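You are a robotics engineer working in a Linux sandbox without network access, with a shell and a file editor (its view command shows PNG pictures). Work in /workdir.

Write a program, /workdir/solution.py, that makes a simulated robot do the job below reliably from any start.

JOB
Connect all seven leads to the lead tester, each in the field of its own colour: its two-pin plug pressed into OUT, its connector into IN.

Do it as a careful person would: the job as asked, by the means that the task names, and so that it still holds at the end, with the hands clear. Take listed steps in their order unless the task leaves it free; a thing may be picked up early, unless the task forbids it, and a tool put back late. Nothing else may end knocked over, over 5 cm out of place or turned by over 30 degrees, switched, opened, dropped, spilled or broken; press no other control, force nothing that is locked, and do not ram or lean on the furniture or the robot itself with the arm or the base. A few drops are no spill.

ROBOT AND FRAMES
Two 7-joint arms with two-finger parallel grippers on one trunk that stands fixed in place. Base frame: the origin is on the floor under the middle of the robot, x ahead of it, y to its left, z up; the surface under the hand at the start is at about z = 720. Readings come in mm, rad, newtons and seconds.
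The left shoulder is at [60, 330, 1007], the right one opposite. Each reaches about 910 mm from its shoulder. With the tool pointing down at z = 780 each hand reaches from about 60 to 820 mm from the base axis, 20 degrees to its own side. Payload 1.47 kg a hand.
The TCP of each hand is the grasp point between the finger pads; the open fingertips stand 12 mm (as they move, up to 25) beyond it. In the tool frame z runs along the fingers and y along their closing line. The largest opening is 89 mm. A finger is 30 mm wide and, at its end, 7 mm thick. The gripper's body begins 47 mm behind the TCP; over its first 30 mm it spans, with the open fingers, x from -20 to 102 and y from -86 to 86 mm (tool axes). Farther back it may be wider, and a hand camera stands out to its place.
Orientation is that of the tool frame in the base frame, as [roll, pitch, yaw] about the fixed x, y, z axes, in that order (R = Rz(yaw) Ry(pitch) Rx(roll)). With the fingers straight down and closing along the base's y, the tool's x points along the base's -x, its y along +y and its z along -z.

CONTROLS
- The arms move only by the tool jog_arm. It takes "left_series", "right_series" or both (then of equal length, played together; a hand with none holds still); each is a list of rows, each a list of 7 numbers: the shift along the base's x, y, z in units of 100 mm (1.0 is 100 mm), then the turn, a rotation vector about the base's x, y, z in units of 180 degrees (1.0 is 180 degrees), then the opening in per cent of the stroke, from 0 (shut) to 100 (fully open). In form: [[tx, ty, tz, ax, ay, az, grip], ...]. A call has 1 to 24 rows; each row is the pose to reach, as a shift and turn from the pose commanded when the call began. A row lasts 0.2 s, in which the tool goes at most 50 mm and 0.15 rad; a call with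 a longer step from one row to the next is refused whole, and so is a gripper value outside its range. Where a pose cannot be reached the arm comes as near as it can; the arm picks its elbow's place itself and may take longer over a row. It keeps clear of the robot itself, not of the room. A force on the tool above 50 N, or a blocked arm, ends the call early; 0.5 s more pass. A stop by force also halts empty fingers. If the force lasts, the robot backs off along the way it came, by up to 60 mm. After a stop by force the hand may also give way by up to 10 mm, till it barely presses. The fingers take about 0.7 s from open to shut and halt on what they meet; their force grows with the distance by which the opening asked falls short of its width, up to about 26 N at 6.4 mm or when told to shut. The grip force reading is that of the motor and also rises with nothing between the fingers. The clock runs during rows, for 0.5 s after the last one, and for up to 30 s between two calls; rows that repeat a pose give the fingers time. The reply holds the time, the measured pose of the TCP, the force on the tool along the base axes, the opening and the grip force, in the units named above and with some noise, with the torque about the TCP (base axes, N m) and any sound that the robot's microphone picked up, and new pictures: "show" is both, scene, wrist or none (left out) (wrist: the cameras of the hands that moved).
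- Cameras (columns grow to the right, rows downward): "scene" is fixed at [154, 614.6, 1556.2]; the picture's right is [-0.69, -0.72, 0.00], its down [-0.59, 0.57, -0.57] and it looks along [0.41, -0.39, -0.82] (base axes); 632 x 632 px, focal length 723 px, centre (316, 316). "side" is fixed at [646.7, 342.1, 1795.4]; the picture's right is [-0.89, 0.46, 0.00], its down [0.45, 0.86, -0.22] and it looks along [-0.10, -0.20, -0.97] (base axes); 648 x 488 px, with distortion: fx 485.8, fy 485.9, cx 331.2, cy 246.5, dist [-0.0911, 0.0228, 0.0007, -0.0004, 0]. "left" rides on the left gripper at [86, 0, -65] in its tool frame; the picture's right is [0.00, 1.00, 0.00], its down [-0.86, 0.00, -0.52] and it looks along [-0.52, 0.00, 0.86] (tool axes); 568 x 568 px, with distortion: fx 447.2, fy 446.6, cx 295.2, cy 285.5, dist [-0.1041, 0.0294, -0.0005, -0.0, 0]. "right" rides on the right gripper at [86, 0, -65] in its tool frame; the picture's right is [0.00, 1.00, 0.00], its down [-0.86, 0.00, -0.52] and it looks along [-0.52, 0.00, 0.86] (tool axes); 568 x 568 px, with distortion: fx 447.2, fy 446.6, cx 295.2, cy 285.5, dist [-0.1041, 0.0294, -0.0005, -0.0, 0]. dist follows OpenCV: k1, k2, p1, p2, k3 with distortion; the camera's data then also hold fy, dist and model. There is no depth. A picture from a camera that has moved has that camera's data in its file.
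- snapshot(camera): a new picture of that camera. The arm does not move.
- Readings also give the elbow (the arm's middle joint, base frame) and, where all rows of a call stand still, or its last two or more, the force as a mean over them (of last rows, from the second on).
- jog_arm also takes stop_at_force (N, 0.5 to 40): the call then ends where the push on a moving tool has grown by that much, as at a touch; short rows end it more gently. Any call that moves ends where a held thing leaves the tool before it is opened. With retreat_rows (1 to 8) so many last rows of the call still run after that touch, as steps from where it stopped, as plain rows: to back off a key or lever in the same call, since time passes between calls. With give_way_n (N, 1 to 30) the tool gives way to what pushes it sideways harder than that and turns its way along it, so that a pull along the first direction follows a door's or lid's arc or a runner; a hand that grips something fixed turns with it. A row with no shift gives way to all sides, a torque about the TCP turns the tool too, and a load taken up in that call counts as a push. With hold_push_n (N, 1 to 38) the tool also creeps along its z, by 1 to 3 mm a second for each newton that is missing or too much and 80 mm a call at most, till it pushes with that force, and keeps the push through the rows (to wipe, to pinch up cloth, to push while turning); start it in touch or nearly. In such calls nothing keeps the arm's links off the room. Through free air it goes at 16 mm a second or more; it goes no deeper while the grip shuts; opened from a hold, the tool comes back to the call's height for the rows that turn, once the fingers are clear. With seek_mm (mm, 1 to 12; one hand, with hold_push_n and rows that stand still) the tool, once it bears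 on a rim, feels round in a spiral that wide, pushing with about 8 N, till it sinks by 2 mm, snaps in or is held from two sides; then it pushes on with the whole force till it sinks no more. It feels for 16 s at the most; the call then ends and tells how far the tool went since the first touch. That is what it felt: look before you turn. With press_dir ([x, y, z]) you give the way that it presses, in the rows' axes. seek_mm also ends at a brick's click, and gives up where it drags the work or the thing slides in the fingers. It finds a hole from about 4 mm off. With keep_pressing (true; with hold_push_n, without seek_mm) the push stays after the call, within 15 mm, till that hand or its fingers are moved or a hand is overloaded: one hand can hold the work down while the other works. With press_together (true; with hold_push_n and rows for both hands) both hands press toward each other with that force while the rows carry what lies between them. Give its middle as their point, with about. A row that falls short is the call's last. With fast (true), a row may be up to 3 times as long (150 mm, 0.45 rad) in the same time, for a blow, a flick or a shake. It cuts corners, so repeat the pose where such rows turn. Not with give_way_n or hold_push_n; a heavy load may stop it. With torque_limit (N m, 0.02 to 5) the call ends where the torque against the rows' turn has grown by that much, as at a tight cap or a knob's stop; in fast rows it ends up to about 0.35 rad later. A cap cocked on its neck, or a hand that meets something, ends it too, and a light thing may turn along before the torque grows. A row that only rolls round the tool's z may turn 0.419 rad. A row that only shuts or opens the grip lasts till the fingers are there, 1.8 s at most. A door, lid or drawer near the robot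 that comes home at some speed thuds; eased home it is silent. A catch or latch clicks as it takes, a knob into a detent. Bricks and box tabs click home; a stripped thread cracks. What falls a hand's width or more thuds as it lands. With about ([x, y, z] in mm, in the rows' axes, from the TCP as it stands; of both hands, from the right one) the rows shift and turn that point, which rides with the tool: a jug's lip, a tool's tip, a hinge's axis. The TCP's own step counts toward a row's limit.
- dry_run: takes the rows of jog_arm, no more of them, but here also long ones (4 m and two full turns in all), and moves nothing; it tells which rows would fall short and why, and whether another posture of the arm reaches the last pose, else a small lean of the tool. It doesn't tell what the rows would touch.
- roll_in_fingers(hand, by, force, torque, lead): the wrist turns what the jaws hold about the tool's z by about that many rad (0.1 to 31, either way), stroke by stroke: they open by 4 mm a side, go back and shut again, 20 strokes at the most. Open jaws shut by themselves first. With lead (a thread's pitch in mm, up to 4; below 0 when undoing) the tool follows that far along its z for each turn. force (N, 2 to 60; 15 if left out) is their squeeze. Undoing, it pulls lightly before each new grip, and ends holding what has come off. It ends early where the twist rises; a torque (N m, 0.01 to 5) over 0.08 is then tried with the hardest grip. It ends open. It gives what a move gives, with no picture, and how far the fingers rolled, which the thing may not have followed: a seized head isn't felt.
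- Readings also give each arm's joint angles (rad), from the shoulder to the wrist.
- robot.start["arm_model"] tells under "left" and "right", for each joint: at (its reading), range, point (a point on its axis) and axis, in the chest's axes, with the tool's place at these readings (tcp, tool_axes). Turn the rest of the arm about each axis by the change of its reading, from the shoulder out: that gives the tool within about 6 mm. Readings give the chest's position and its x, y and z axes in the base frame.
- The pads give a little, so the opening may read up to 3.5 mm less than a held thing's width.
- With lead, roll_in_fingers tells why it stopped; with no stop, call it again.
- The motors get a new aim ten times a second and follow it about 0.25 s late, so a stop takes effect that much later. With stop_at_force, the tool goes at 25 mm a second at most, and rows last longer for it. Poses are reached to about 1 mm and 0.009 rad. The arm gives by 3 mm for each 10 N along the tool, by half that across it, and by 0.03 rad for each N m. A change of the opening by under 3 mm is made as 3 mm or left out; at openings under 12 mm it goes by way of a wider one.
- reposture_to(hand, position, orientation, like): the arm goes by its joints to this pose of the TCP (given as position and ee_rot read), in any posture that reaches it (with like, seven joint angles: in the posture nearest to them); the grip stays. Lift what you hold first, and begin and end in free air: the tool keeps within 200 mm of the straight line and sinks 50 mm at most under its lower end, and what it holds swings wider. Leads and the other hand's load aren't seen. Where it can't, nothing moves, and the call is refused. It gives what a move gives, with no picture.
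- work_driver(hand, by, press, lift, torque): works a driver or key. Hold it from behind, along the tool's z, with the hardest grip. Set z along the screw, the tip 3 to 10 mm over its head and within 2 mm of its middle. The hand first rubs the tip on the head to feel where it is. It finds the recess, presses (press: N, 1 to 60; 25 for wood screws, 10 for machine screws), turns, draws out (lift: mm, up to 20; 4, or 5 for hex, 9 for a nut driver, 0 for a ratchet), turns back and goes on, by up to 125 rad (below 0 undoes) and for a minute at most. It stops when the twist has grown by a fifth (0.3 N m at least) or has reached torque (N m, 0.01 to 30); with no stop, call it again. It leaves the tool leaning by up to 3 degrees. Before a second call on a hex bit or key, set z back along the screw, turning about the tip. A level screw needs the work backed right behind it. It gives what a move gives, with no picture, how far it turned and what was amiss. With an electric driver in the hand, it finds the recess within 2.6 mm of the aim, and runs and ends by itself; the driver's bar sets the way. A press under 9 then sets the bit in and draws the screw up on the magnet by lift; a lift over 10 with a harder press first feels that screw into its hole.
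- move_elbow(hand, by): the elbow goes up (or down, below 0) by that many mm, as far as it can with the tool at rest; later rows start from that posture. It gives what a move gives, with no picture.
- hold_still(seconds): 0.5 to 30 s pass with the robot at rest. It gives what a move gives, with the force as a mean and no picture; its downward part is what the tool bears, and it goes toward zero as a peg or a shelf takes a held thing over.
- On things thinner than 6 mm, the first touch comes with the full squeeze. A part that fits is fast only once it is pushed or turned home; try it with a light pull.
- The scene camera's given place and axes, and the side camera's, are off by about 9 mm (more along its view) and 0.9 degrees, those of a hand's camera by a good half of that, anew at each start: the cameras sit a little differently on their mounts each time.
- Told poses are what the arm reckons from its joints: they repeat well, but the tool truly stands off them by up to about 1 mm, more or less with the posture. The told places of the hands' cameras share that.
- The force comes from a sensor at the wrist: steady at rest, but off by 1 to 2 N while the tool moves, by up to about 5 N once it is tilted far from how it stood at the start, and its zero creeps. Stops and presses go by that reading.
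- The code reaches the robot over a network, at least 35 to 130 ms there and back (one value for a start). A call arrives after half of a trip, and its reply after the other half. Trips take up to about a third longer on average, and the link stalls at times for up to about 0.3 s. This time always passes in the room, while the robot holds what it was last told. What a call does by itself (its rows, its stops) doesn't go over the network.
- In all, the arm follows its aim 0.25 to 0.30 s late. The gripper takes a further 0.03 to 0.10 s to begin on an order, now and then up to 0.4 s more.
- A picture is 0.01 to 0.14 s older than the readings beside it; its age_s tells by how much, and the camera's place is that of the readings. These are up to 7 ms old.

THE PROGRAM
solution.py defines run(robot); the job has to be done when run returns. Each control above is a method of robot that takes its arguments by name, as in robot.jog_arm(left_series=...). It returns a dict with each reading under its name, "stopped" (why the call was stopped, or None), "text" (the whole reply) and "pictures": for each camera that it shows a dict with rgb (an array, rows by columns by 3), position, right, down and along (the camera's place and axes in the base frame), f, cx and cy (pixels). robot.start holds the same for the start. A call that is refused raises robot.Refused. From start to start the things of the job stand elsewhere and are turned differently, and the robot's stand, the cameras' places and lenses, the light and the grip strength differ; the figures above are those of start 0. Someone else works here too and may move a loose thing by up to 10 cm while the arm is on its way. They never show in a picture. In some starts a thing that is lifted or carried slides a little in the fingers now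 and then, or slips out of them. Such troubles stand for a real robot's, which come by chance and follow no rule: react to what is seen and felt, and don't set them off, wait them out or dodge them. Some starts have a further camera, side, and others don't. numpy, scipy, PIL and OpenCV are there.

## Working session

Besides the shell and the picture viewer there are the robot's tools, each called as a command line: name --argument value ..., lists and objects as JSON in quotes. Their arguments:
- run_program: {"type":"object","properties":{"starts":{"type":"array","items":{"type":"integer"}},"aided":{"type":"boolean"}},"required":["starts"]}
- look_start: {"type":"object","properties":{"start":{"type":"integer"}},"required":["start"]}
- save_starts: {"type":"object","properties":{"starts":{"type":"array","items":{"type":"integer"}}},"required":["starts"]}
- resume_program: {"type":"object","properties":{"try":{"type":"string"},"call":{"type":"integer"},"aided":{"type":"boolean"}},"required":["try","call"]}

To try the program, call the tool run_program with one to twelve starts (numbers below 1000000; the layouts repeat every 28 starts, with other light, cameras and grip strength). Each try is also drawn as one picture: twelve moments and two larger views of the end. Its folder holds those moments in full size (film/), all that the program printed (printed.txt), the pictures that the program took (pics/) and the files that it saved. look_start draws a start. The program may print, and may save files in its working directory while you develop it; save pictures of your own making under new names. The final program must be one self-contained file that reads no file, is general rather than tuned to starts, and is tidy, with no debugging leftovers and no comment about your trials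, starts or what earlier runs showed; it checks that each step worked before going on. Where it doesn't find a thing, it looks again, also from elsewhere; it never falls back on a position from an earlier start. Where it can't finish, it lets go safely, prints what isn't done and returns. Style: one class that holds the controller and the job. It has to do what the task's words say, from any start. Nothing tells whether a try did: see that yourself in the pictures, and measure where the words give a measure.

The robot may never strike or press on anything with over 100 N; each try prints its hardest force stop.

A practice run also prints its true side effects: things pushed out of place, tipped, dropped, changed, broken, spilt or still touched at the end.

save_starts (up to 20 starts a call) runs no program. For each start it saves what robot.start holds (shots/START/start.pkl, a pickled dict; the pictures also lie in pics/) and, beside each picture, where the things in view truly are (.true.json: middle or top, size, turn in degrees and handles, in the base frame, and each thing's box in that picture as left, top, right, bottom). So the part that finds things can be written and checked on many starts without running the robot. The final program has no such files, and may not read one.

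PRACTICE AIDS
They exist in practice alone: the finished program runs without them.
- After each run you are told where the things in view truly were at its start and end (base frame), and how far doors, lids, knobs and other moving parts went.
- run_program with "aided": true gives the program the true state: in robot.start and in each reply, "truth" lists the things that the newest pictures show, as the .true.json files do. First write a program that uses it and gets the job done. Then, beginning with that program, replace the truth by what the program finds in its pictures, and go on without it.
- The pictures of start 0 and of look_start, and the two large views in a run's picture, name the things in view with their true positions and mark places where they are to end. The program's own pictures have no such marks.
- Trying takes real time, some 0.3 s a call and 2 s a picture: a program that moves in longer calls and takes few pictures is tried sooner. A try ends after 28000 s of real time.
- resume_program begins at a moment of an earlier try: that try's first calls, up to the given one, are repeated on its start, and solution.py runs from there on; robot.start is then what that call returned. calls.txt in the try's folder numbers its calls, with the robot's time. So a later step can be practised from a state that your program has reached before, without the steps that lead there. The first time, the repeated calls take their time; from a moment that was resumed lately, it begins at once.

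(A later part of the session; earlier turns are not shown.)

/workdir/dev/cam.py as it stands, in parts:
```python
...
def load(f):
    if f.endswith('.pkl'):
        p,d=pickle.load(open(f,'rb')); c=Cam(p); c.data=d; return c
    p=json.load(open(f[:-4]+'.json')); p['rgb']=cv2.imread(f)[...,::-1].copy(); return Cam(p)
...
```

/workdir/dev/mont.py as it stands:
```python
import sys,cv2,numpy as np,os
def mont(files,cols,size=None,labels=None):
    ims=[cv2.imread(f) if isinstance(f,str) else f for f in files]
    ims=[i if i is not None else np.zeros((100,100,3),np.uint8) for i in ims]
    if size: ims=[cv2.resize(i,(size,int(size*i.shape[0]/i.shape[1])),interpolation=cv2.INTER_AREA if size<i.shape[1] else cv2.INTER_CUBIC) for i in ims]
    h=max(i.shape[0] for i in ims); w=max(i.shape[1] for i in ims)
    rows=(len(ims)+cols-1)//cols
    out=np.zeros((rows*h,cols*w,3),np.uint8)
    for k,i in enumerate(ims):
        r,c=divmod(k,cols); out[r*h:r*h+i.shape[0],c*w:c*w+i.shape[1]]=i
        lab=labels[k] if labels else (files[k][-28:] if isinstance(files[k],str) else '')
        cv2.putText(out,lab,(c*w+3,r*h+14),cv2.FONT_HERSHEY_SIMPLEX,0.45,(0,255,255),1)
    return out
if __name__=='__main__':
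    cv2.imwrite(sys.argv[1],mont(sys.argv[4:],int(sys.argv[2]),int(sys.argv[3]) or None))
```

```bash
cd /workdir && for f in ed.py mk.sh full.py xdev.py trace.py sg.py m1.py lib.py; do echo "#### $f"; cat dev/$f; done; ls dev; ls | head -50
```

```text
#### ed.py
def sub(f,a,b,n=1):
    s=open(f).read(); assert s.count(a)==n,(f,a,s.count(a)); open(f,'w').write(s.replace(a,b))
J='/workdir/src/h_job.py'; C='/workdir/src/c_arm.py'; G='/workdir/src/g_grips.py'; S='/workdir/src/e_see.py'; R='/workdir/src/f_room.py'; T='/workdir/src/b_tester.py'
#### mk.sh
cat src/[a-m]*.py dev/xdev.py $1 > solution.py
#### full.py
_con=LeadJob.connect
def connect(s,colour):
    todo=s.free_ends(colour); _con(s,colour)
    if todo: scene(s)
LeadJob.connect=connect
def run(robot):
    j=LeadJob(Spy(robot))
    try:
        for c in FIELDS: j.connect(c)
        j.attempt(j.inspect)
        for h in HANDS: j.attempt(j.park,h)
    except Exception: log(traceback.format_exc())
    keep(j); log('END',j.undone())
#### xdev.py

import time,pickle,builtins,traceback,os
_log=open('log.txt','w')
np.set_printoptions(precision=1,suppress=True,linewidth=250)
def log(*a): builtins.print(*a,file=_log,flush=True)
def P(T): return f"{T[:3,3]} x={np.round(T[:3,0]*100).astype(int)} z={np.round(T[:3,2]*100).astype(int)}"
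def brief(a):
    if isinstance(a,np.ndarray) and a.shape==(4,4): return '<'+P(a)+'>'
    if isinstance(a,dict):
        if 'likeness' in a: return f"fit(like={a['likeness']:.2f} score={a['score']:.0f} {P(a['pose'])})"
        return 'view' if 'rgb' in a else a['hand']+str(a.get('end','')) if 'pick' not in a else 'plan('+a['hand']+' '+a['end'][1]+('' if a['seating'] else '~')+' pick '+P(a['pick'])+' grip '+P(a['grip'])+f" w={a['width']} cost={a['cost']:.1f}"+(' place '+str(a['place']) if 'place' in a else '')+')'
    if isinstance(a,(list,tuple)):
        if len(a) and isinstance(a[0],dict) and 'rgb' in a[0]: return f'{len(a)}views'
        if len(a) and isinstance(a[0],tuple) and len(a[0])==3 and isinstance(a[0][0],list): return 'legs'
        return '('+','.join(map(brief,a))+')'
    if isinstance(a,float): return f'{a:.2f}'
    if isinstance(a,np.ndarray) and a.size>20: return 'array'
    return str(a)
class Spy:
    def __init__(s,robot,n=0): s.r=robot; s.n=n; s.start=robot.start; s.Refused=robot.Refused; s.truth={}; s.t0=time.time()
    def __getattr__(s,name):
        def call(**kw):
            t=time.time(); s.n+=1
            try: r=getattr(s.r,name)(**kw)
            except s.r.Refused as e: log(f'#{s.n} {name} REFUSED {e}'); raise
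            if r.get('truth'): s.truth={x['name']:x for x in r['truth']}
            h=kw.get('hand') or ('left' if 'left_series' in kw else 'right' if 'right_series' in kw else None)
            if name=='hold_still' and kw['seconds']>2: log(f"    #{s.n} hold t={r['time_s']:.0f} real={time.time()-t:.1f}")
            if h and name!='dry_run':
                extra=[l for l in r['text'].split('\n') if not l.startswith(('left','right','chest','time_s'))]
                log(f"    #{s.n} {name[:3]} {h[0]} n={len(kw.get(h+'_series',[]))} t={r['time_s']:.0f} real={time.time()-t:.1f}/{time.time()-s.t0:.0f} p={r[h+'_position']} F={r[h+'_ft_force']} gap={r[h+'_finger_gap']} q={r[h+'_joint angles']}",*extra)
            return r
        return call
def traced(cls,*names):
    for name in names:
        def wrap(f,name=name):
            def g(s,*a,**k):
                log(f'>{name}',*map(brief,a)); t=time.time()
                try: r=f(s,*a,**k)
                except Setback as e: log(f'<{name} SETBACK {e}'); raise
                if r is not None: log(f'<{name}',brief(r),f'[{time.time()-t:.1f}s]')
                return r
            return g
        if hasattr(cls,name): setattr(cls,name,wrap(getattr(cls,name)))
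_look=LeadJob.look
def look(s,hand):
    v=_look(s,hand); n=s.robot.n
    pickle.dump({**{k:v[k] for k in ('rgb','outside','told','pose','hand','tool','gap')},'truth':list(s.robot.truth.values()),'tester':s.tester,'white':s.whites.get(hand)},open(f'v{n:03d}_{hand[0]}.pkl','wb'))
    c=getattr(s,'_colour',None)
    log(f'    #{n} look {hand}',*[f"{k}:{t['centre']} yaw {t['yaw']} tilt {t.get('tilt')}" for k in ('plug','connector') for t in [s.robot.truth.get(f'{c} lead {k}')] if t])
    return v
LeadJob.look=look
SKIP=('robot','now','chains','recent')
def keep(s): pickle.dump({k:v for k,v in vars(s).items() if k not in SKIP},open(f'state{s.robot.n:03d}.pkl','wb')); log(f'STATE {s.robot.n}')
_put=LeadJob.advance
def advance(s,colour):
    s._colour=colour; keep(s); return _put(s,colour)
LeadJob.advance=advance
_bf=best_fits
def best_fits(*a):
    r=_bf(*a); log('      fits',len(a[0]),a[1],brief(r[:2])); return r
exec(open('/workdir/dev/trace.py').read())
def resumed(robot,d,n):
    j=LeadJob(Spy(robot,n)); vars(j).update(pickle.load(open(f'/workdir/runs/{d}/state{n:03d}.pkl','rb')))
    j.recent={}; j.chains={h:arm_chain(pickle.load(open(f"/workdir/shots/{int(d.split('start')[1])%28}/start.pkl",'rb')) if 'arm_model' not in robot.start else robot.start,h) for h in HANDS}
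    return j
def stock(j):
    log('tester',P(j.tester),{h:brief(m) for h,m in j.mounts.items()})
    for e,p in j.loose.items(): log(e,P(p))
def print(*a): log('PRINT',*a); builtins.print(*a)
def scene(j,cam='scene'):
    r=j.robot.snapshot(camera=cam)['pictures'][cam]['rgb']; pickle.dump({'rgb':cv2.resize(r,(640,640))},open(f'v{j.robot.n:03d}_s.pkl','wb'))
#### trace.py
traced(LeadJob,'locate','aim','press_in','advance','take_stock','inspect','see_hanging','present','gather','put_down','pull_out','recover','sweep','grip','catch')
#### sg.py
# sg.py TRY START from to  -- compact log segment
import sys,re,os
t,s,a,b=sys.argv[1],sys.argv[2],int(sys.argv[3]),int(sys.argv[4]); n=0; gap={}; out=[]; lastlook=''
def r0(txt): return re.sub(r'(-?\d+\.\d*)',lambda m:str(round(float(m[1]))),txt)
for l in open(f'/workdir/runs/{t}_start{s}/log.txt'):
    m=re.match(r'\s+#(\d+) ',l)
    if m: n=int(m[1])
    if not a<=n<=b: continue
    l=re.sub(r" hardest press of base, trunk or arm so far: \d+ N","",l.strip()); l=re.sub(r' stops so far: \d+, the hardest at \d+ N','',l)
    if re.match(r'STATE|<(aim|advance|grip|see_hanging <)|>(grip|advance|see_hanging)|PRINT',l) or ' hold t=' in l: continue
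    m=re.match(r'#(\d+) (\w+) (\w) n=(\d+) t=\S+ real=\S+ p=\[(.*?)\] F=\[(.*?)\] gap=(\S+) q=\[(.*?)\](.*)',l)
    if m:
        F=[float(x) for x in m[6].split(',')]; g=float(m[7]); h=m[3]
        x=f"{m[1]}{'' if m[2]=='jog' else m[2]}{h}({(m[5] if os.environ.get('P') else r0(m[5])).replace(' ','')})"
        if max(map(abs,F))>2.5: x+=f"F{r0(m[6]).replace(' ','')}"
        if abs(g-gap.get(h,0))>0.45 and g<85: x+=f'g{g}'
        gap[h]=g
        if os.environ.get('Q'): x+='q'+re.sub(r'(-?\d+\.\d*)',lambda m:'%.2f'%float(m[1]),m[8]).replace(' ','')
        e=m[9].strip(); e=re.sub(r'; the commanded pose.*','',e).replace('the force on the tool changed by as much as was asked','touch').replace('stopped in row','row')
        out.append(' '+x+(' «'+e[:int(os.environ.get('E',130))]+'»' if e else ''))
    elif ' look ' in l:
        w=l.split(); tr=r0(' '.join(w[3:])).replace(', ',',').replace(' yaw ',' y').replace(' tilt ',' t').replace('plug:','P').replace('connector:','C')
        out.append(f' {w[0][1:]}LOOK{w[2][0]}'+('' if tr==lastlook else ' '+tr+';')); lastlook=tr
    else:
        l=re.sub(r'\s+',' ',l).replace('[ ','[').replace(' ]',']')
        if l.startswith('fits'): l=re.sub(r',fit\(.*','',l); l=re.sub(r"fits \d \('\w+', '(\w)\w+'\)",r'fit\1',l).replace('(fit(','(')
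        out.append('\n'+l[:int(os.environ.get('W',170))])
print(''.join(out))
#### m1.py
from scipy.spatial import cKDTree
def outline(view,kind,part):
    blocks = list(zip(part_blocks(kind, part), PIECES[kind]))
    body, pins = (covered(view, *(block for block, piece in blocks if piece[3] == made_of)) > 0 for made_of in ('plastic', 'brass'))
    return body,pins,cv2.distanceTransform((~(body | pins)).astype(np.uint8), cv2.DIST_L2, 3)
def adapted(s,kind,part):
    body,pins,away=outline(s['view'],kind,part); free=s['view']['blind']==0
    inside=(cv2.distanceTransform(body.astype(np.uint8),cv2.DIST_L2,3)>1.5*s['scale'])&free
    zone=(away<9*s['scale'])&free; ring=zone&(away>2.5*s['scale'])
    if min(inside.sum(),ring.sum())<40: return s
    col=cv2.transform(cv2.GaussianBlur(s['view']['rgb'].astype(np.float32),(0,0),0.8),np.array([[1/36,1/36,1/36],[1/4,-1/4,0],[-1/9,-1/9,2/9]]))
    near,far=(cKDTree(a[::max(len(a)//400,1)]).query(col[zone],k=[20])[0][:,0]+0.4 for a in (col[inside],col[ring]))
    maps=s['maps'].copy(); maps[zone,0]=np.clip(2*(far-near)/(far+near),-1,1)
    return dict(s,maps=maps)
def polish(sights,kind,part,n=2):
    for _ in range(n):
        ss=[adapted(s,kind,part) for s in sights_of(sights,part[:3,3])]
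        score,part=climb(softened(ss,0.6),SKINS[kind][1],part,np.array((1,1,1,.15,.06,.06)),9,72)
    return {'pose':part,'score':score,'likeness':likeness(ss,kind,part)}
KIN0=KIN
KIN1={'black': {'grey': 0.9}, 'grey': {'white': 0.5, 'black': 0.5}, 'white': {'grey': 0.9}, 'green': {},
       'brown': {'red': 0.5, 'black': 0.0}, 'red': {'brown': 0.5}, 'blue': {}}
def method(views,end,room,known):
    global KIN
    KIN=KIN0; a=best_fits(views,end,room,2,known,'hanging')[:1] or [None]
    KIN=KIN1; b=best_fits(views,end,room,2,known,'hanging')[:1] or [None]
    c=[polish([sight(v,end[0],known) for v in views],end[1],b[0]['pose'])] if b[0] else [None]
    return a+b+c
#### lib.py
import pickle,glob,sys,os,json
for f in sorted(glob.glob('/workdir/src/[a-m]*.py')): exec(compile(open(f).read(),f,'exec'))
sys.path.insert(0,'/workdir/dev')
from mont import mont
CAMT=pose([86,0,-65],np.array([[0,1,0],[-0.8572,0,-0.515],[-0.515,0,0.8572]]).T)
def startview(s,h):
    d=pickle.load(open(f'/workdir/shots/{s}/start.pkl','rb'))
    return make_view(d['pictures'][h],h,pose(d[h+'_position'],Rotation.from_euler('xyz',d[h+'_ee_rot']).as_matrix()),d[h+'_finger_gap'],np.eye(4))
def convert(v,m):
    if 'dist' not in v: return mounted(v,m)
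    t=v['told']; p={'rgb':v['rgb'],'position':t[:3,3],'right':t[:3,0],'down':t[:3,1],'along':t[:3,2],'f':v['f'][0],'fy':v['f'][1],'cx':v['c'][0],'cy':v['c'][1],'dist':v['dist']}
    w=make_view(p,v['hand'],v['tool'],v['gap'],m); w['truth']=v.get('truth'); w['name']=v['name']; return w
def save(f,rgb): cv2.imwrite(f,np.ascontiguousarray(rgb[...,::-1]))
np.set_printoptions(precision=2,suppress=True,linewidth=200)
def loadrun(d,cal=None):
    T,m=pickle.load(open((cal or d)+'/cal.pkl','rb')); vs=[]
    for f in sorted(glob.glob(d+'/v*.pkl')):
        v=pickle.load(open(f,'rb')); v['name']=os.path.basename(f)[:-4]
        if v['hand'] in HANDS: vs.append(convert(v,m[v['hand']]))
    return T,vs
def truthpose(v,colour,kind):
    tr={t['name']:t for t in v['truth']}
    t=tr.get(f'{colour} lead {kind}')
    if t is None: return None
    a=np.radians(t['yaw']+90); d=np.array([np.cos(a),np.sin(a),0])
    if d@(np.array(t['centre'])-tr[colour+' lead']['centre'])<0: a+=np.pi
    return flat_pose(t['centre'][0],t['centre'][1],720+LYING[kind],a)
def partmask(v,T,kind,k=1,org=(0,0),shape=None):
    m=np.zeros(shape or (640*k,640*k),np.uint8)
    for sec,sq,off,mat in PIECES[kind]:
        for a,b in zip(sec[:-1],sec[1:]):
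            an=np.linspace(0,2*np.pi,33); r=np.stack([np.cos(an),np.sin(an)],1); r/=np.linalg.norm(r,sq,axis=1,keepdims=True)
            p=np.vstack([np.c_[np.full(33,s[0]),r[:,0]*s[1]+off,r[:,1]*s[2]] for s in (a,b)])
            px=(project(v['pose'],apply(T,p))-org+0.5)*k-0.5
            cv2.fillConvexPoly(m,cv2.convexHull(np.round(px).astype(np.int32)),2 if mat=='brass' else 1)
    return m
def crop(v,T,kind,size=300,img=None,half=45,line=True):
    c=project(v['pose'],T[:3,3]); r=int(half*447/np.linalg.norm(T[:3,3]-v['pose'][:3,3])); k=4
    org=np.round(c-r); src=v['rgb'] if img is None else img
    im=cv2.warpAffine(src,np.array([[k,0,-org[0]*k+(k-1)/2],[0,k,-org[1]*k+(k-1)/2]]),(2*r*k,2*r*k),flags=cv2.INTER_CUBIC)
    if img is None: im=(255*(im/255.)**0.75).astype(np.uint8)
    if line:
        m=partmask(v,T,kind,k,org,im.shape[:2]); cs,_=cv2.findContours((m>0).astype(np.uint8),cv2.RETR_LIST,cv2.CHAIN_APPROX_NONE)
        cv2.drawContours(im,cs,-1,(255,255,0),max(1,int(2*r*k/size*0.8)))
    return cv2.resize(im,(size,size),interpolation=cv2.INTER_AREA)
def tiles(ims,cols,f='/workdir/view/a.png'):
    while len(ims)%cols: ims.append(np.zeros_like(ims[0]))
    save(f,np.vstack([np.hstack(ims[i:i+cols]) for i in range(0,len(ims),cols)]))
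def prep(d,cal=None,calviews=slice(8,16)):
    T,vs=loadrun(d,cal); cv=loadrun(cal)[1] if cal else vs[calviews]
    for h in HANDS:
        w=np.median(sum([panel_white(v,T) for v in cv if v['hand']==h],[]),0)
        for v in vs:
            if v['hand']==h: v['white']=w
    return T,vs
PAL={'grey':(150,150,150),'green':(0,200,0),'brown':(140,70,20),'blue':(40,80,255),'white':(255,255,255),'red':(255,0,0),'black':(0,0,0)}
def labels(v,T):
    out=np.zeros(v['rgb'].shape,np.float32)+(70,100,90)
    for c in FIELDS:
        e=sight(cl(v,T),c)['maps']; a=np.clip(e[...,:1]*0.5+0.5,0,1)*(e[...,:1]!=0); out=out*(1-a)+a*PAL[c]
    a=np.clip(e[...,1:],0,1); out=out*(1-a)+a*(255,220,0)
    return out.astype(np.uint8)
def perr(P,Q):
    D=inverse(Q)@P
    if D[2,2]<0: D=D@pose(axes=turn(X*np.pi))
    return np.r_[D[:3,3],np.degrees(turn_vector(D))]

def cl(v,T): return v if 'evidence' in v else classify(v,T,v['white'])
def lv(t,s,n):
    """the classified view n of a try"""
    f=glob.glob(f'/workdir/runs/{t}_start{s}/v{n:03d}_[lr].pkl')[0]; v=pickle.load(open(f,'rb'))
    mounted(v,inverse(v['told'])@v['pose']); v['name']=f'{s}:{n}'
    return classify(v,v['tester'],v['white'])
def tr(v,colour,kind): return next((t for t in v['truth'] if t['name']==f'{colour} lead {kind}'),None)
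def evim(v,colour,known=()):
    m=sight(v,colour,known)['maps']; im=np.zeros((640,640,3),np.uint8)
    im[...,1]=np.clip(m[...,0],0,1)*255; im[...,0]=np.clip(-m[...,0],0,1)*110; im[...,2]=np.clip(m[...,1],0,1)*255; return im
at.py
base.py
cam.py
dry.sh
e1.py
e10.py
e11.py
e12.py
e13.py
e14.py
e2.py
e3.py
e4.py
e5.py
e6.py
e7.py
e8.py
e9.py
ed.py
fake.py
full.py
hang.py
ins.py
k1.py
k10.py
k11.py
k12.py
k13.py
k2.py
k3.py
k4.py
k5.py
k6.py
k7.py
k8.py
k9.py
last.sh
layouts.pkl
lib.py
m1.py
m2.py
m3.py
mk.sh
mkset.py
mont.py
nulls.pkl
overview.py
p1.py
p2.py
p3.py
p4.py
p5.py
p6.py
p7.py
q1.py
q2.py
q3.py
seg.sh
sets.pkl
sg.py
sum.py
t1.py
t2.py
t3.py
t4.py
testers.pkl
th.py
trace.py
vm.py
vw.py
why.py
xbase.py
xdev.py
dev
pics
runs
shots
solution.py
src
src_onehand
src_v024
start0
view
```

```bash
cd /workdir && ls runs | tail -12; ls runs/025_start0 | grep -v pkl; ls runs/025_start0/*_s.pkl; cat dev/vm.py; cat dev/fake.py; cat dev/k13.py; cat dev/dry.sh; cat dev/at.py; cat dev/why.py; cat dev/sum.py
```

```text
020_start0
021_start1
022_start1
023_start1
024_start0
024_start1
024_start2
024_start3
025_start0
025_start1
025_start2
025_start3
calls.txt
film
film.png
log.txt
pics
printed.txt
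solution.py
runs/025_start0/v111_s.pkl
runs/025_start0/v1246_s.pkl
runs/025_start0/v175_s.pkl
runs/025_start0/v422_s.pkl
runs/025_start0/v507_s.pkl
runs/025_start0/v919_s.pkl
runs/025_start0/v979_s.pkl
import sys; sys.path.insert(0,'/workdir/dev')
import pickle,glob,os,cv2,numpy as np
from mont import mont
cols,size=int(sys.argv[1]),int(sys.argv[2]); fs=[];names=[]
for a in sys.argv[3:]:
    if ':' in a: t,s=a.split(':'); d=f'/workdir/runs/{t}_start{s}'; allf=sorted(glob.glob(d+'/v*.pkl'),key=lambda f:int(os.path.basename(f)[1:].split('_')[0])); num=[int(os.path.basename(f)[1:].split('_')[0]) for f in allf]; continue
    if '-' in a: lo,hi=map(int,a.split('-')); sel=[f for f,n in zip(allf,num) if lo<=n<=hi]
    else: sel=[[f for f,n in zip(allf,num) if n<=int(a)][-1]]
    fs+=sel; names+=[s+':'+os.path.basename(f)[1:-4] for f in sel]
def im(f):
    a=pickle.load(open(f,'rb'))['rgb']; return (255*(a/255.)**0.8).astype(np.uint8)[...,::-1].copy()
cv2.imwrite('/workdir/view/a.png',mont([im(f) for f in fs],cols,size,names))
"""Kinematic stand-in for the robot, with perception replaced by known poses."""
import sys; sys.path.insert(0,'/workdir/dev')
import os,pickle,glob,time,traceback
for f in sorted(glob.glob('/workdir/src/[a-m]*.py')): exec(compile(open(f).read(),f,'exec'))
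np.set_printoptions(precision=1,suppress=True,linewidth=200)
class Fake:
    class Refused(Exception): pass
    def __init__(s,start):
        s.start=start; s.ch={h:arm_chain(start,h) for h in HANDS}; s.q={h:PARKED.copy() for h in HANDS}; s.gap={h:OPEN for h in HANDS}
        s.width={h:0 for h in HANDS}; s.start=dict(start,**s.state()); s.n=0; s.trouble=[]
    def state(s,text=''):
        r={'stopped':None,'text':text}
        for h in HANDS:
            T=arm_at(s.ch[h],s.q[h])[0]
            r.update({h+'_position':T[:3,3],h+'_ee_rot':Rotation.from_matrix(T[:3,:3]).as_euler('xyz'),h+'_joint angles':s.q[h].tolist(),h+'_finger_gap':s.gap[h],h+'_ft_force':[0,0,0]})
        return r
    def jog_arm(s,**k):
        s.n+=1
        for h in HANDS:
            T=arm_at(s.ch[h],s.q[h])[0]
            for r in k.get(h+'_series',[]):
                r=np.array(r); g=pose(T[:3,3]+r[:3]*100,turn(r[3:6]*np.pi)@T[:3,:3])
                s.q[h],at,_=follow(s.ch[h],s.q[h],g); s.gap[h]=r[6]*OPEN/100 if r[6] else s.width[h]
                if not is_near(at,g,3,0.03): s.trouble.append((s.n,h,g[:3,3].round(),s.q[h].round(2).tolist())); break
        return s.state('heard: snap')
    def reposture_to(s,hand,position,orientation,like):
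        s.n+=1; s.q[hand]=np.array(like); return s.state()
    def move_elbow(s,hand,by):
        q=posture_near(s.ch[hand],SWIVELS[0],arm_at(s.ch[hand],s.q[hand])[0])
        if q is not None: s.q[hand]=q
        return s.state()
    def hold_still(s,seconds): return s.state()
class Dry(LeadJob):
    def look(s,hand): return {'hand':hand}
    def aim(s,plan):
        s.visit(plan['hand'],way_in(plan['pick'],70),plan['legs']); s.loose.pop(plan['end']); return plan['pick']
    def grip(s,hold): s.robot.width[hold['hand']]=hold['width']; LeadJob.grip(s,hold); s.txt+=f" {hold['hand'][0].upper()}{hold['end'][1][0]}{'' if hold['seating'] else '~'}"
    def check_tester(s,hand): pass
    def wait_till_still(s,hand): pass
    def look_closely(s,colour,place): s.loose[s.last[0]]=s.last[1]
    def set_down(s,hand):
        h=s.held[hand]; p=s.tool(hand)@inverse(h['grip']); s.last=(h['end'],flat_pose(p[0,3],p[1,3],TABLE+LYING[h['end'][1]],yaw_of(p))); s.txt+=f" lay{p[:2,3].round().astype(int)}{np.degrees(yaw_of(p)):.0f}"; LeadJob.set_down(s,hand)
    def present(s,*a): s.txt+=' p'; LeadJob.present(s,*a)
    def locate(s,colour):
        s.txt+=' loc'
        for k,(e,g) in enumerate(zip(s.free_ends(colour),(0,150))):
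            p=s.guesses.get(colour,np.array([400,0,0])); s.loose[e]=flat_pose(p[0],p[1]-np.sign(p[1])*-g,TABLE+LYING[e[1]],np.pi-2*k)
    def put_down(s,hand): s.txt+=' down'+hand[0].upper(); LeadJob.put_down(s,hand)
    def pull_out(s,end): s.txt+=' pull'; LeadJob.pull_out(s,end)
    def attempt(s,step,*a):
        WHY.clear()
        try: step(*a)
        except Setback as e:
            s.txt+=f' [{e}]'+''.join('\n     '+w[:190] for w in [w for w in WHY if w!='ok'][:V])+'\n'*bool(V); return False
        return True
V=int(os.environ.get('V',0))
def best_fits(views,end,room,count,known,stance):
    s=JOB; A=[h for h in s.held][0]; T=s.tool(A); p=T@inverse(s.held[A]['grip']); d=unit(-p[:3,0]*(1,1,0))
    n=turn(Z*s.offset)@d
    return [{'likeness':1,'pose':pose(T[:3,3]+d*60-310*Z,np.c_[-Z,np.cross(n,-Z),n])}]
def dry(d,n):
    st=pickle.load(open(f"/workdir/shots/{int(d.split('start')[1])%28}/start.pkl",'rb'))
    j=Dry(Fake(st)); S=pickle.load(open(f'/workdir/runs/{d}/state{n:03d}.pkl','rb'))
    for k in ('tester','room','loose','tester_known'): setattr(j,k,S[k])
    j.offset=0; return j
def play(j,offsets=(0,0.7,-0.7,0.3)):
    global JOB; JOB=j; out=[]
    for i,c in enumerate(FIELDS):
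        j.offset=offsets[i%len(offsets)]; j.txt=c; t=time.time()
        j.connect(c)
        if j.free_ends(c): j.txt+=' FAILED'; j.seated|={(c,k) for k in PIECES}
        if j.robot.trouble: j.txt+=f' TROUBLE {j.robot.trouble[0]}'; j.robot.trouble=[]
        out.append(j.txt+(f' {time.time()-t:.0f}s' if time.time()-t>6 else ''))
    return ' | '.join(out)
exec(open('/workdir/dev/why.py').read())
if __name__=='__main__':
    for d,n in (('016_start0',36),('016_start1',37),('016_start2',37),('016_start3',37)): print(d,play(dry(d,n)))
exec(open('/workdir/dev/fake.py').read().split("if __name__")[0])
j=dry(sys.argv[1],int(sys.argv[2])); JOB=j
for i,c in enumerate(FIELDS):
    j.offset=(0,0.7,-0.7,0.3)[i%4]; j.txt=c; t=time.time()
    for _ in range(7):
        if not j.free_ends(c) or not j.attempt(j.advance,c): break
    if j.free_ends(c): j.txt+=' FAILED'; j.seated|={(c,k) for k in PIECES}; j.held={}; j.robot.q={h:PARKED.copy() for h in HANDS}; j.openings={h:OPEN for h in HANDS}; j.now=j.robot.state()
    if j.robot.trouble: j.txt+=f' TROUBLE {j.robot.trouble[0]}'; j.robot.trouble=[]
    print(j.txt,f'{time.time()-t:.0f}s',flush=True)
for a in "016_start0 36" "016_start1 37"; do (timeout 280 python3 dev/k13.py $a 2>&1 | cut -c1-250 | head -20 > /tmp/o_${a% *}) & done; wait; for a in "016_start2 37" "016_start3 37"; do (timeout 280 python3 dev/k13.py $a 2>&1 | cut -c1-250 | head -20 > /tmp/o_${a% *}) & done; wait;  cat /tmp/o_016_start[0-3] | tr '\n' '|' | sed 's/|grey/\ngrey/g'
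exec(open('/workdir/dev/fake.py').read().split("if __name__")[0])
import re
def at(t,s,n,upto=None):
    """the job as at state n of a try, joints as after call upto"""
    d=f'/workdir/runs/{t}_start{s}'; st=pickle.load(open(f"/workdir/shots/{s%28}/start.pkl",'rb'))
    j=Dry(Fake(st)); vars(j).update(pickle.load(open(f'{d}/state{n:03d}.pkl','rb'))); j.txt=''
    for l in open(d+'/log.txt'):
        m=re.match(r'\s+#(\d+) \w+ (\w) n=.* gap=(\S+) q=(\[.*?\])',l)
        if m and int(m[1])<=(upto or n):
            h={'l':'left','r':'right'}[m[2]]; j.robot.q[h]=np.array(eval(m[4])); j.robot.gap[h]=j.robot.width[h]=float(m[3])
    j.now=j.robot.state(); return j
WHY=[]
def rehearse(chain, joints, legs):
    start = arm_at(chain, joints)[0]
    for li,(targets, gap, obstacles) in enumerate(legs):
        for si,goal in enumerate(steps(start, targets)):
            before = joints
            joints, at, links = follow(chain, joints, goal)
            if not has_arrived(chain, joints, at, goal): WHY.append(f'leg{li}.{si} reach {goal[:3,3].round()} q={joints.round(2).tolist()} err={np.abs(at-goal)[:3].max():.1f}'); return None
            if np.abs(joints - before).max() > 0.5: WHY.append(f'leg{li}.{si} jump {goal[:3,3].round()} q={joints.round(2).tolist()}'); return None
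            balls=np.vstack([hand_at(goal, gap), link_balls(*links)])
            if clearance(balls, obstacles) < 0:
                k=int(np.argmin([clearance(balls,(obstacles[0][i:i+1],obstacles[1][i:i+1])) for i in range(len(obstacles[0]))]))
                b=int(np.argmin([clearance(balls[i:i+1],(obstacles[0][k:k+1],obstacles[1][k:k+1])) for i in range(len(balls))]))
                F=obstacles[0][k]; WHY.append(f'leg{li}.{si} touch {goal[:3,3].round()} block{k} at {(-F[:,:3].T@F[:,3]).round()} half {obstacles[1][k].round()} ball{b}/{len(balls)} {balls[b].round()} by {clearance(balls, obstacles):.1f}'); return None
        start = targets[-1]
    WHY.append('ok')
    return joints
import sys,glob,re,os
for d in sorted(glob.glob(f'/workdir/runs/{sys.argv[1]}_start*'),key=lambda d:int(d.split('start')[1])):
    if not os.path.exists(d+'/log.txt'): print(d,'no log'); continue
    L=open(d+'/log.txt').read().split('\n'); out=[]; n=0; last=''; cur=''
    for l in L:
        m=re.match(r'\s+#(\d+) ',l)
        if m: n=int(m[1])
        m=re.search(r't=(\d+) real=\S+/(\d+)',l)
        if m: last=f'sim {m[1]} real {m[2]}'
        if l.startswith('>advance') and cur!=l: cur=l; out.append(f' | {l.split()[1]}@{n}')
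        if l.startswith('>aim'): m=re.search(r'plan\((\w)\w+ (\w)\w+(~?)',l); out.append(' '+m[1].upper()+m[2]+m[3]+('t' if re.search('w=1[45]',l) else ''))
        if l.startswith('>catch'): out.append(' ^')
        if l.startswith('>present'): out.append('p')
        if l.startswith('>locate'): out.append(' loc')
        if l.startswith('>put_down'): out.append(' down'+l.split()[1][0].upper())
        if l.startswith('>pull_out'): out.append(' PULL')
        if l.startswith('>sweep'): out.append(' sweep')
        if l.startswith('PRINT') and 'setback:' in l: out.append(f' [{n}:'+l.split('setback: ')[1].replace('stopped in row','row')[:60]+']')
        if 'first touch' in l and 'heard: snap' not in l: out.append(f' <nosnap {n}>')
        if 'heard: snap' in l: out.append('+')
        elif 'heard:' in l: out.append(f" <{n} {l.split('heard: ')[1][:12]}>")
        if l.startswith('>inspect'): out.append(' INSPECT')
        if l.startswith('Traceback'): out.append(' CRASH')
        if l.startswith('END'): out.append(' '+l)
    s=''.join(out); s=re.sub(r'( \[\d+:the hands cannot get at it\]){2,}',r'\1*',s)
    print(os.path.basename(d),last,n,'calls',s[:int(os.environ.get('W',1500))],'\n')
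```

View /workdir/start0/pics/000_side.png

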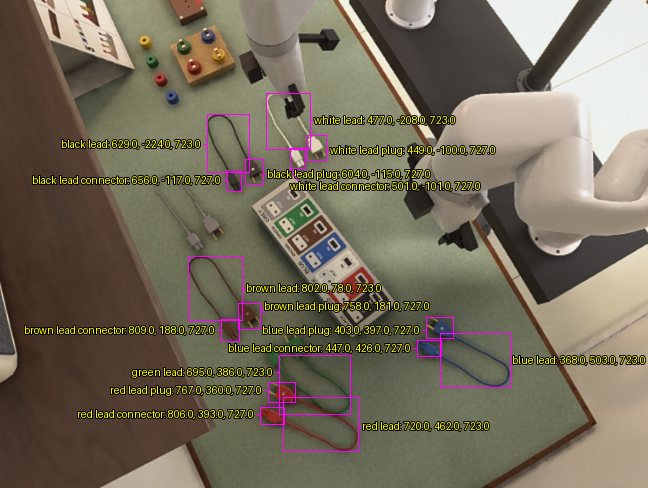

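```bash
cd /workdir && W=900 python3 dev/sum.py 025; python3 - <<'E'
import pickle,glob,cv2,numpy as np,sys,os
sys.path.insert(0,'dev')
from mont import mont
fs=[];ns=[]
for s in range(4):
    f=sorted(glob.glob(f'runs/025_start{s}/v*_s.pkl'),key=lambda f:int(os.path.basename(f)[1:].split('_')[0]))[:3]
    fs+=f; ns+=[f'{s}:'+os.path.basename(x) for x in f]
ims=[pickle.load(open(f,'rb'))['rgb'][...,::-1].copy() for f in fs]
cv2.imwrite('view/a.png',mont(ims,3,420,ns))
E
```

```text
025_start0 sim 2432 real 1991 1257 calls  | grey@39 Rp~ Lp ^++ | green@110 Lp ^p++ | brown@174 Lp~ loc Rc ^ [241:the tester is not where it was] downR downL Lp ^ [318:row 2 (left hand): the arm was blocked (arm near the other a] downL Lp ^ [352:row 10 (left hand): the arm was blocked (arm near the other ] downL Rc ^ [406:the hands are in each other's way] downR [406:the hands are in each other's way] downL | blue@421 Lp ^p+ downR Rc+ | white@506 Rp~ Lp ^ <nosnap 560> <nosnap 561> sweep <nosnap 568> <nosnap 569> <nosnap 572> <nosnap 573> downL ^p [665:its hanging end is not in sight] downR Rc ^p [742:its hanging end is not in sight] downR Rc ^p [831:its hanging end is not in sight] downR Rc ^p [905:its hanging end is not in sight] downR | red@918 Lp ^p++ | black@978 Rc ^ <nosnap 1021> sweep <nosnap 1028> <nosnap 1031> downL [1033:the hands are in each other's way] downR [1033:the hands are in each other's way] downL <1046 thud s 

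025_start1 sim 2104 real 1743 1057 calls  | grey@39 Rp~ Lp ^++ | green@105 Lp ^p++ | brown@166 Lp ^++ | blue@218 Lp ^p+ downR PULL <295 pop> ^ppp [330:its hanging end cannot be got at] downL Lp ^ppp [386:its hanging end cannot be got at] downL loc Lp~t [423:it does not lie as it seemed to] loc Lp~t [447:it does not lie as it seemed to] | white@447 Rc ^ [483:the hands cannot bring it to its field] downR downL Lp ^ppp [556:its hanging end cannot be got at] downL Rp~ Rc~ Rc ^++ | red@655 Lp ^p <nosnap 706> sweep <nosnap 713> <nosnap 716> downL ^p [784:its hanging end is not in sight] downR Rc [805:it does not lie as it seemed to] Lp ^ppp [847:its hanging end cannot be got at] downL Rc [869:it does not lie as it seemed to] | black@869 Rp ^ppp [914:its hanging end cannot be got at] downR [918:row 8 (right hand): the force on the tool changed by as much] loc Lp~t loc Lc~ loc Lp~t [1009:it does not lie as it seemed to] loc Lp~t [1025: 

025_start2 sim 1448 real 1111 742 calls  | grey@40 Rc ^++ | green@98 Lp ^p++ | brown@159 Lp~ Lp ^+ <nosnap 226> <nosnap 227> sweep+ | blue@238 Lp ^p+ <nosnap 294> <nosnap 295> sweep+ | white@306 Rc ^ [354:its hanging end is not in sight] downR loc Lp~t [384:it is not where it was] loc Lp~t [407:it is not where it was] loc Lp~t [430:it is not where it was] | red@430 Lp~ loc Lp~t [464:it does not lie as it seemed to] Lp~t [472:it does not lie as it seemed to] loc Lc~ loc Rp~t [517:row 1 (right hand): the force on the tool changed by as much] loc Lp~t [544:row 1 (left hand): the force on the tool changed by as much ] | black@548 Rc [553:it is not where it was] loc Rp ^ [604:its hanging end is not in sight] downR loc [674:it is not in sight] loc [727:it is not in sight] INSPECT END [('white', 'plug'), ('white', 'connector'), ('red', 'plug'), ('red',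 'connector'), ('black', 'plug'), ('black', 'connector')] 

025_start3 sim 1890 real 1442 966 calls  | grey@37 Rp~ Lp ^p downR ^ppp [145:its hanging end cannot be got at] downL loc Lp~t loc Lp~t loc Lp~t Rc~ [237:it is not where it was] loc Rc~ [249:it is not where it was] loc Rc~ [261:it is not where it was] | green@261 Lp ^p++ | brown@325 Lc~ <342 thud> loc Lc~t <371 thud> loc Lp~t [390:it is not where it was] loc Lp~t [408:it is not where it was] loc Lp~t [426:it is not where it was] loc Lp~t [446:it is not where it was] | blue@446 Lp ^p downR ^p [524:the hands are in each other's way] downL [524:the hands are in each other's way] <526 thud> downR Lp~ [547:the fingers have not got it] loc Lp~ [566:the fingers have not got it] loc Lc~ [585:it is not where it was] | white@585 Rc [590:it is not where it was] loc Rc~t [600:it is not where it was] loc Rp~ [613:the fingers have not got it] loc Rc~ loc Lp~t [659:row 1 (left hand): the force on the tool changed by as much ] | red@663 Lp~ lo 
```

View /workdir/view/a.png

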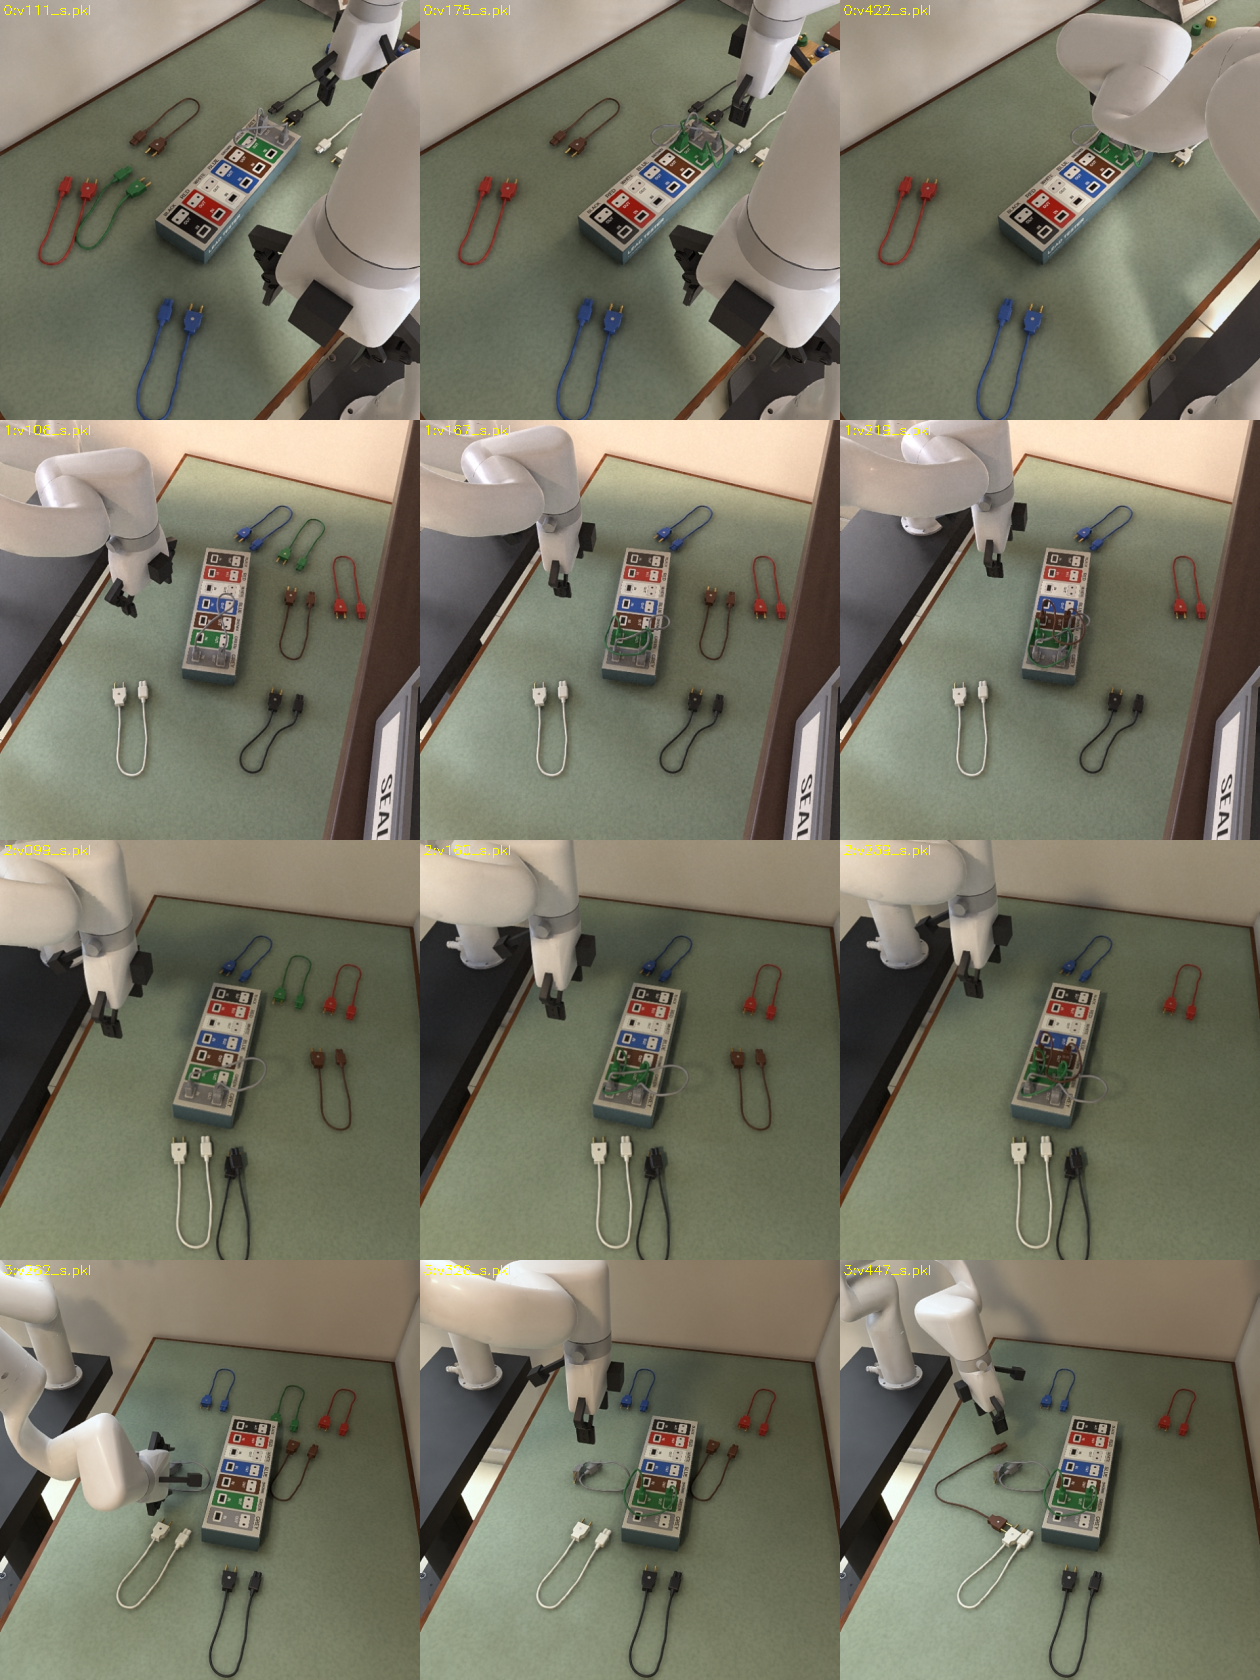

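```bash
cd /workdir && W=1100 python3 dev/sum.py 024; sed -n '/def advance/,/def recover/p;/def put_down/,/^    # ---/p' src_v024/h_job.py; cat dev/hang.py | head -40
```

```text
024_start0 sim 1542 real 1314 915 calls  | grey@39 Lp~ ^ downL ^p++ | green@121 Lp ^ <nosnap 156> sweep <nosnap 163> <nosnap 166> downL <170 thud stops s> [170:row 9 (left hand): the force on the tool passed its limit at] ^p [220:its hanging end is not in sight] downL loc Lp ^ [273:its hanging end is not in sight] downL loc Rc~ ^ [330:its hanging end is not in sight] downR | brown@339 Lp~ ^ downL ^ [391:the fingers have not got it] downR loc Rc ^ [440:the fingers have not got it] downR loc Rc [470:row 1 (right hand): the force on the tool changed by as much] loc Rc~ [488:row 1 (right hand): the force on the tool changed by as much] | blue@492 Lp ^ <nosnap 523> sweep <nosnap 530> <nosnap 533> downL <537 thud stops s> [537:row 9 (right hand): the held thing left the tool; the comman] ^ [569:its hanging end is not in sight] downL loc Lp~t ^p [619:its hanging end is not in sight] downL loc Rc [646:it does not lie as it seemed to] | white@646 Rc [655:it does not lie as it seemed to] Lp~ [662:row 1 (left hand): the force on the tool changed by as much ] loc Rc~ [681:row 1 (right hand): the force on the tool changed by as much] l 

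024_start1 sim 2130 real 1849 1241 calls  | grey@39 Rc~ ^ downR ^ [110:its hanging end is not in sight] downL loc Rc ^p [180:its hanging end is not in sight] downR loc Lp ^ [233:its hanging end is not in sight] downL loc Rc ^ [287:its hanging end is not in sight] downR | green@296 Lp ^ <nosnap 328> sweep <nosnap 335> <nosnap 338> downL ^ [386:its hanging end is not in sight] downR loc Rc [413:it does not lie as it seemed to] Rc~ [419:row 1 (right hand): the force on the tool changed by as much] loc Rc [439:it does not lie as it seemed to] | brown@439 Lp ^ <nosnap 475> sweep <nosnap 482> <nosnap 485> downL <489 thud stops s> [489:row 9 (left hand): the force on the tool passed its limit at] ^p downL ^ [568:its hanging end is not in sight] downR loc Lp~t ^ [619:the fingers have not got it] <625 thud, thud s> downL loc Lp~t [652:the fingers have not got it] | blue@656 Lp ^ <nosnap 684> sweep <nosnap 691> <nosnap 694> downL ^p <nosnap 766> sweep <nosnap 773> <nosnap 776> downL ^p++ | white@851 Rc ^ <nosnap 883> sweep++ | red@903 Lp ^ <nosnap 934> sweep <nosnap 941> <nosnap 944> downL <948 thud stops s> [948:row 8 (left hand): t 

024_start2 sim 1874 real 1658 1036 calls  | grey@40 Rc <49 thud> ^++ | green@96 Lp ^ <nosnap 127> sweep <nosnap 134>++ | brown@151 Lp~ ^ downL <183 thud> ^ppp [224:its hanging end cannot be got at] downR loc Lp ^ [270:the fingers have not got it] <275 thud, thud s> downL loc Lp~ ^ [330:the fingers have not got it] downL loc Lp~t ^ [399:the fingers have not got it] downL | blue@413 Lp ^ <nosnap 442> sweep <nosnap 449> <nosnap 452> downL <456 thud stops s> [456:row 8 (left hand): the force on the tool passed its limit at] ^ [492:its hanging end is not in sight] downL loc Lp ^ [549:its hanging end is not in sight] downL loc Lp~t [584:it does not lie as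 it seemed to] | white@584 Rc [591:row 1 (right hand): the force on the tool changed by as much] loc Rc~ <611 thud stops s> ^ downR ^p+ <nosnap 685> sweep <nosnap 692> <nosnap 695> downR loc Lc <nosnap 724> sweep <nosnap 731> <nosnap 734> downL loc Lc [761:it does not lie as it seemed to] Lc [769:it does not lie as it seemed to] Lc downL loc Lc [795:it does not lie as it seemed to] | red@795 Lp~ ^ downL <828 thud stops s> ^p [869:the hands cannot bring it to its field] downR [872 

024_start3 sim 1865 real 1594 1093 calls  | grey@37 Rc~ ^ downR ^ [113:its hanging end is not in sight] downL loc Lp ^ [175:its hanging end is not in sight] downL loc Lp~ ^ [236:its hanging end is not in sight] downL loc Lp~ ^ downL ^ [365:its hanging end is not in sight] downR | green@374 Lp ^ <nosnap 406> sweep <nosnap 413> <nosnap 416> downL <420 thud stopped> [420:row 8 (right hand): the held thing left the tool; the comman] ^ [466:its hanging end is not in sight] downL loc Lp~t [503:it does not lie as it seemed to] Lp~t [505:it is not where it was] | brown@505 Lc~ ^ downL ^ [576:its hanging end is not in sight] downR loc Lp~ ^ [614:the fingers have not got it] downL loc Rc~ ^ [664:the fingers have not got it] downR loc Lp ^ [729:its hanging end is not in sight] downL | blue@738 Lp ^ <nosnap 767> sweep <nosnap 774> <nosnap 777> downL [781:row 8 (left hand): the arm was blocked; the commanded pose i] downL [783:row 9 (left hand): the arm was blocked; the commanded pose i] downL [785:row 8 (left hand): the force on the tool passed its limit at] downL [787:row 8 (left hand): the arm was blocked; the commanded pose i] downL 

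    def put_down(self, hand):
        """Lays a held end on the table in front of the tester and lets go of it."""
        end, tool = self.held[hand]['end'], self.tool(hand)
        if len(self.held) == 2:
            self.go_together(self.abreast())
            place = self.tool(hand)[:3, 3]
        elif mate_of(end) in self.seated:
            place = apply(self.tester, socket_place(end[0], 'plug') + (-190, 0, 0))
        else:
            place = self.hanging_place(hand) - (0, SIDE[hand] * 140, 0)
        tool, routes = self.tool(hand), []
        for x, y in ((0, 0), (-50, 0), (0, 50), (0, -50), (50, 0), (-50, 50), (-50, -50), (-90, 0)):
            down = pose((place[0] + x, place[1] + y, TABLE + 45), facing(yaw_of(tool)))
            routes.append([shifted(tool, Z * max(TABLE + 170 - tool[2, 3], 0)), shifted(down, 130 * Z), down])
        if self.run_any(hand, routes, step=30):
            self.move(hand, shifted(self.tool(hand), -18 * Z), stop_at_force=3)
        self.guesses[end[0]] = self.tool(hand)[:3, 3]
        self.withdraw(hand)
        self.park(hand)

    # ------------------------------------------------------------ taking an end that hangs
    def advance(self, colour):
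        """Does the next step for a lead."""
        ends = self.free_ends(colour)
        unfit = [hand for hand, hold in self.held.items() if not hold['seating']]
        if not self.held:
            if not any(end in self.loose for end in ends):
                self.locate(colour)
            plan = self.plan_lifting(colour) if len(ends) == 2 else ends[0][1] == 'connector' and self.plan_seating(ends[0])
            if plan:
                self.take(plan)
            elif len(ends) == 1:
                self.pull_out(mate_of(ends[0]))
            else:
                raise Setback('the hands cannot get at it' if any(end in self.loose for end in ends) else 'it is not in sight')
        elif len(ends) == 1:
            self.put_down(*unfit) if unfit else self.seat_connector()
        elif len(self.held) == 1:
            (hand, hold), = self.held.items()
            self.catch(other(hand)) if self.role_cost(hand, hold['end']) < 40 else self.put_down(hand)
        else:
            unfit = [hand for hand in unfit if self.air_hold(hand, self.held[hand]['end'])['seating']]
            self.put_down(unfit[0]) if unfit else self.seat_plug()

    def recover(self):
# hanging fits against the truth, and what the catch and the seat gave
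import sys,glob,re,numpy as np
for d in sorted(sum([glob.glob(f'/workdir/runs/{t}_start*') for t in sys.argv[1:]],[])):
    L=open(d+'/log.txt').read().split('\n'); tr={}; n=0; pend=None; col=''
    for l in L:
        m=re.match(r'\s+#(\d+) ',l)
        if m: n=int(m[1])
        if l.startswith('>advance'): col=l.split()[1]
        if ' look ' in l:
            for k,c,y,t in re.findall(r'(plug|connector):\[(.*?)\] yaw (\S+) tilt (\S+)',l): tr[k]=(np.array(eval(c)),float(y),t)
        if l.startswith('>see_hanging'): kind=l.split(',')[1][:-1]
        m=re.match(r'\s+fits 2 .*?\(fit\(like=(\S+)',l)
        if m: like=m[1]
        m=re.match(r'<see_hanging <\[(.*?)\] x=\[(.*?)\] z=\[(.*?)\]',l)
        if m:
            p,x,z=(np.array(list(map(float,g.split()))) for g in m.groups()); c,y,t=tr.get(kind,(p*0,0,"?"))
            tilt=np.degrees(np.arctan2(np.hypot(*x[:2]),-x[2])); az=(np.degrees(np.arctan2(z[1],z[0]))+90-y+90)%180-90
            pend=f"{d[-10:]} {n} {col} {kind[0]} like {like} err {np.round(p-c).astype(int)} tilt {tilt:.0f}/{t} roll err {az:.0f}"; k2=kind
        if pend and l.startswith('>grip'): st=1
        if pend and l.startswith('>present'): pend=None
        m=re.search(r'gap=(\S+)',l)
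        if pend and m and 'gap' not in pend and float(m[1])<32: pend+=f' gap {m[1]}'
        if pend and l.startswith('>press_in'): pr=True
        if pend and ' look ' in l and prev.startswith('>press_in') and k2 in tr and tr[k2][0][2]<820 and tr[k2][0][2]>790: print(pend,'seat tilt',tr[k2][2]); pend=None
        if pend and l.startswith(('>put_down','>recover')): print(pend,'-'); pend=None
        prev=l
```

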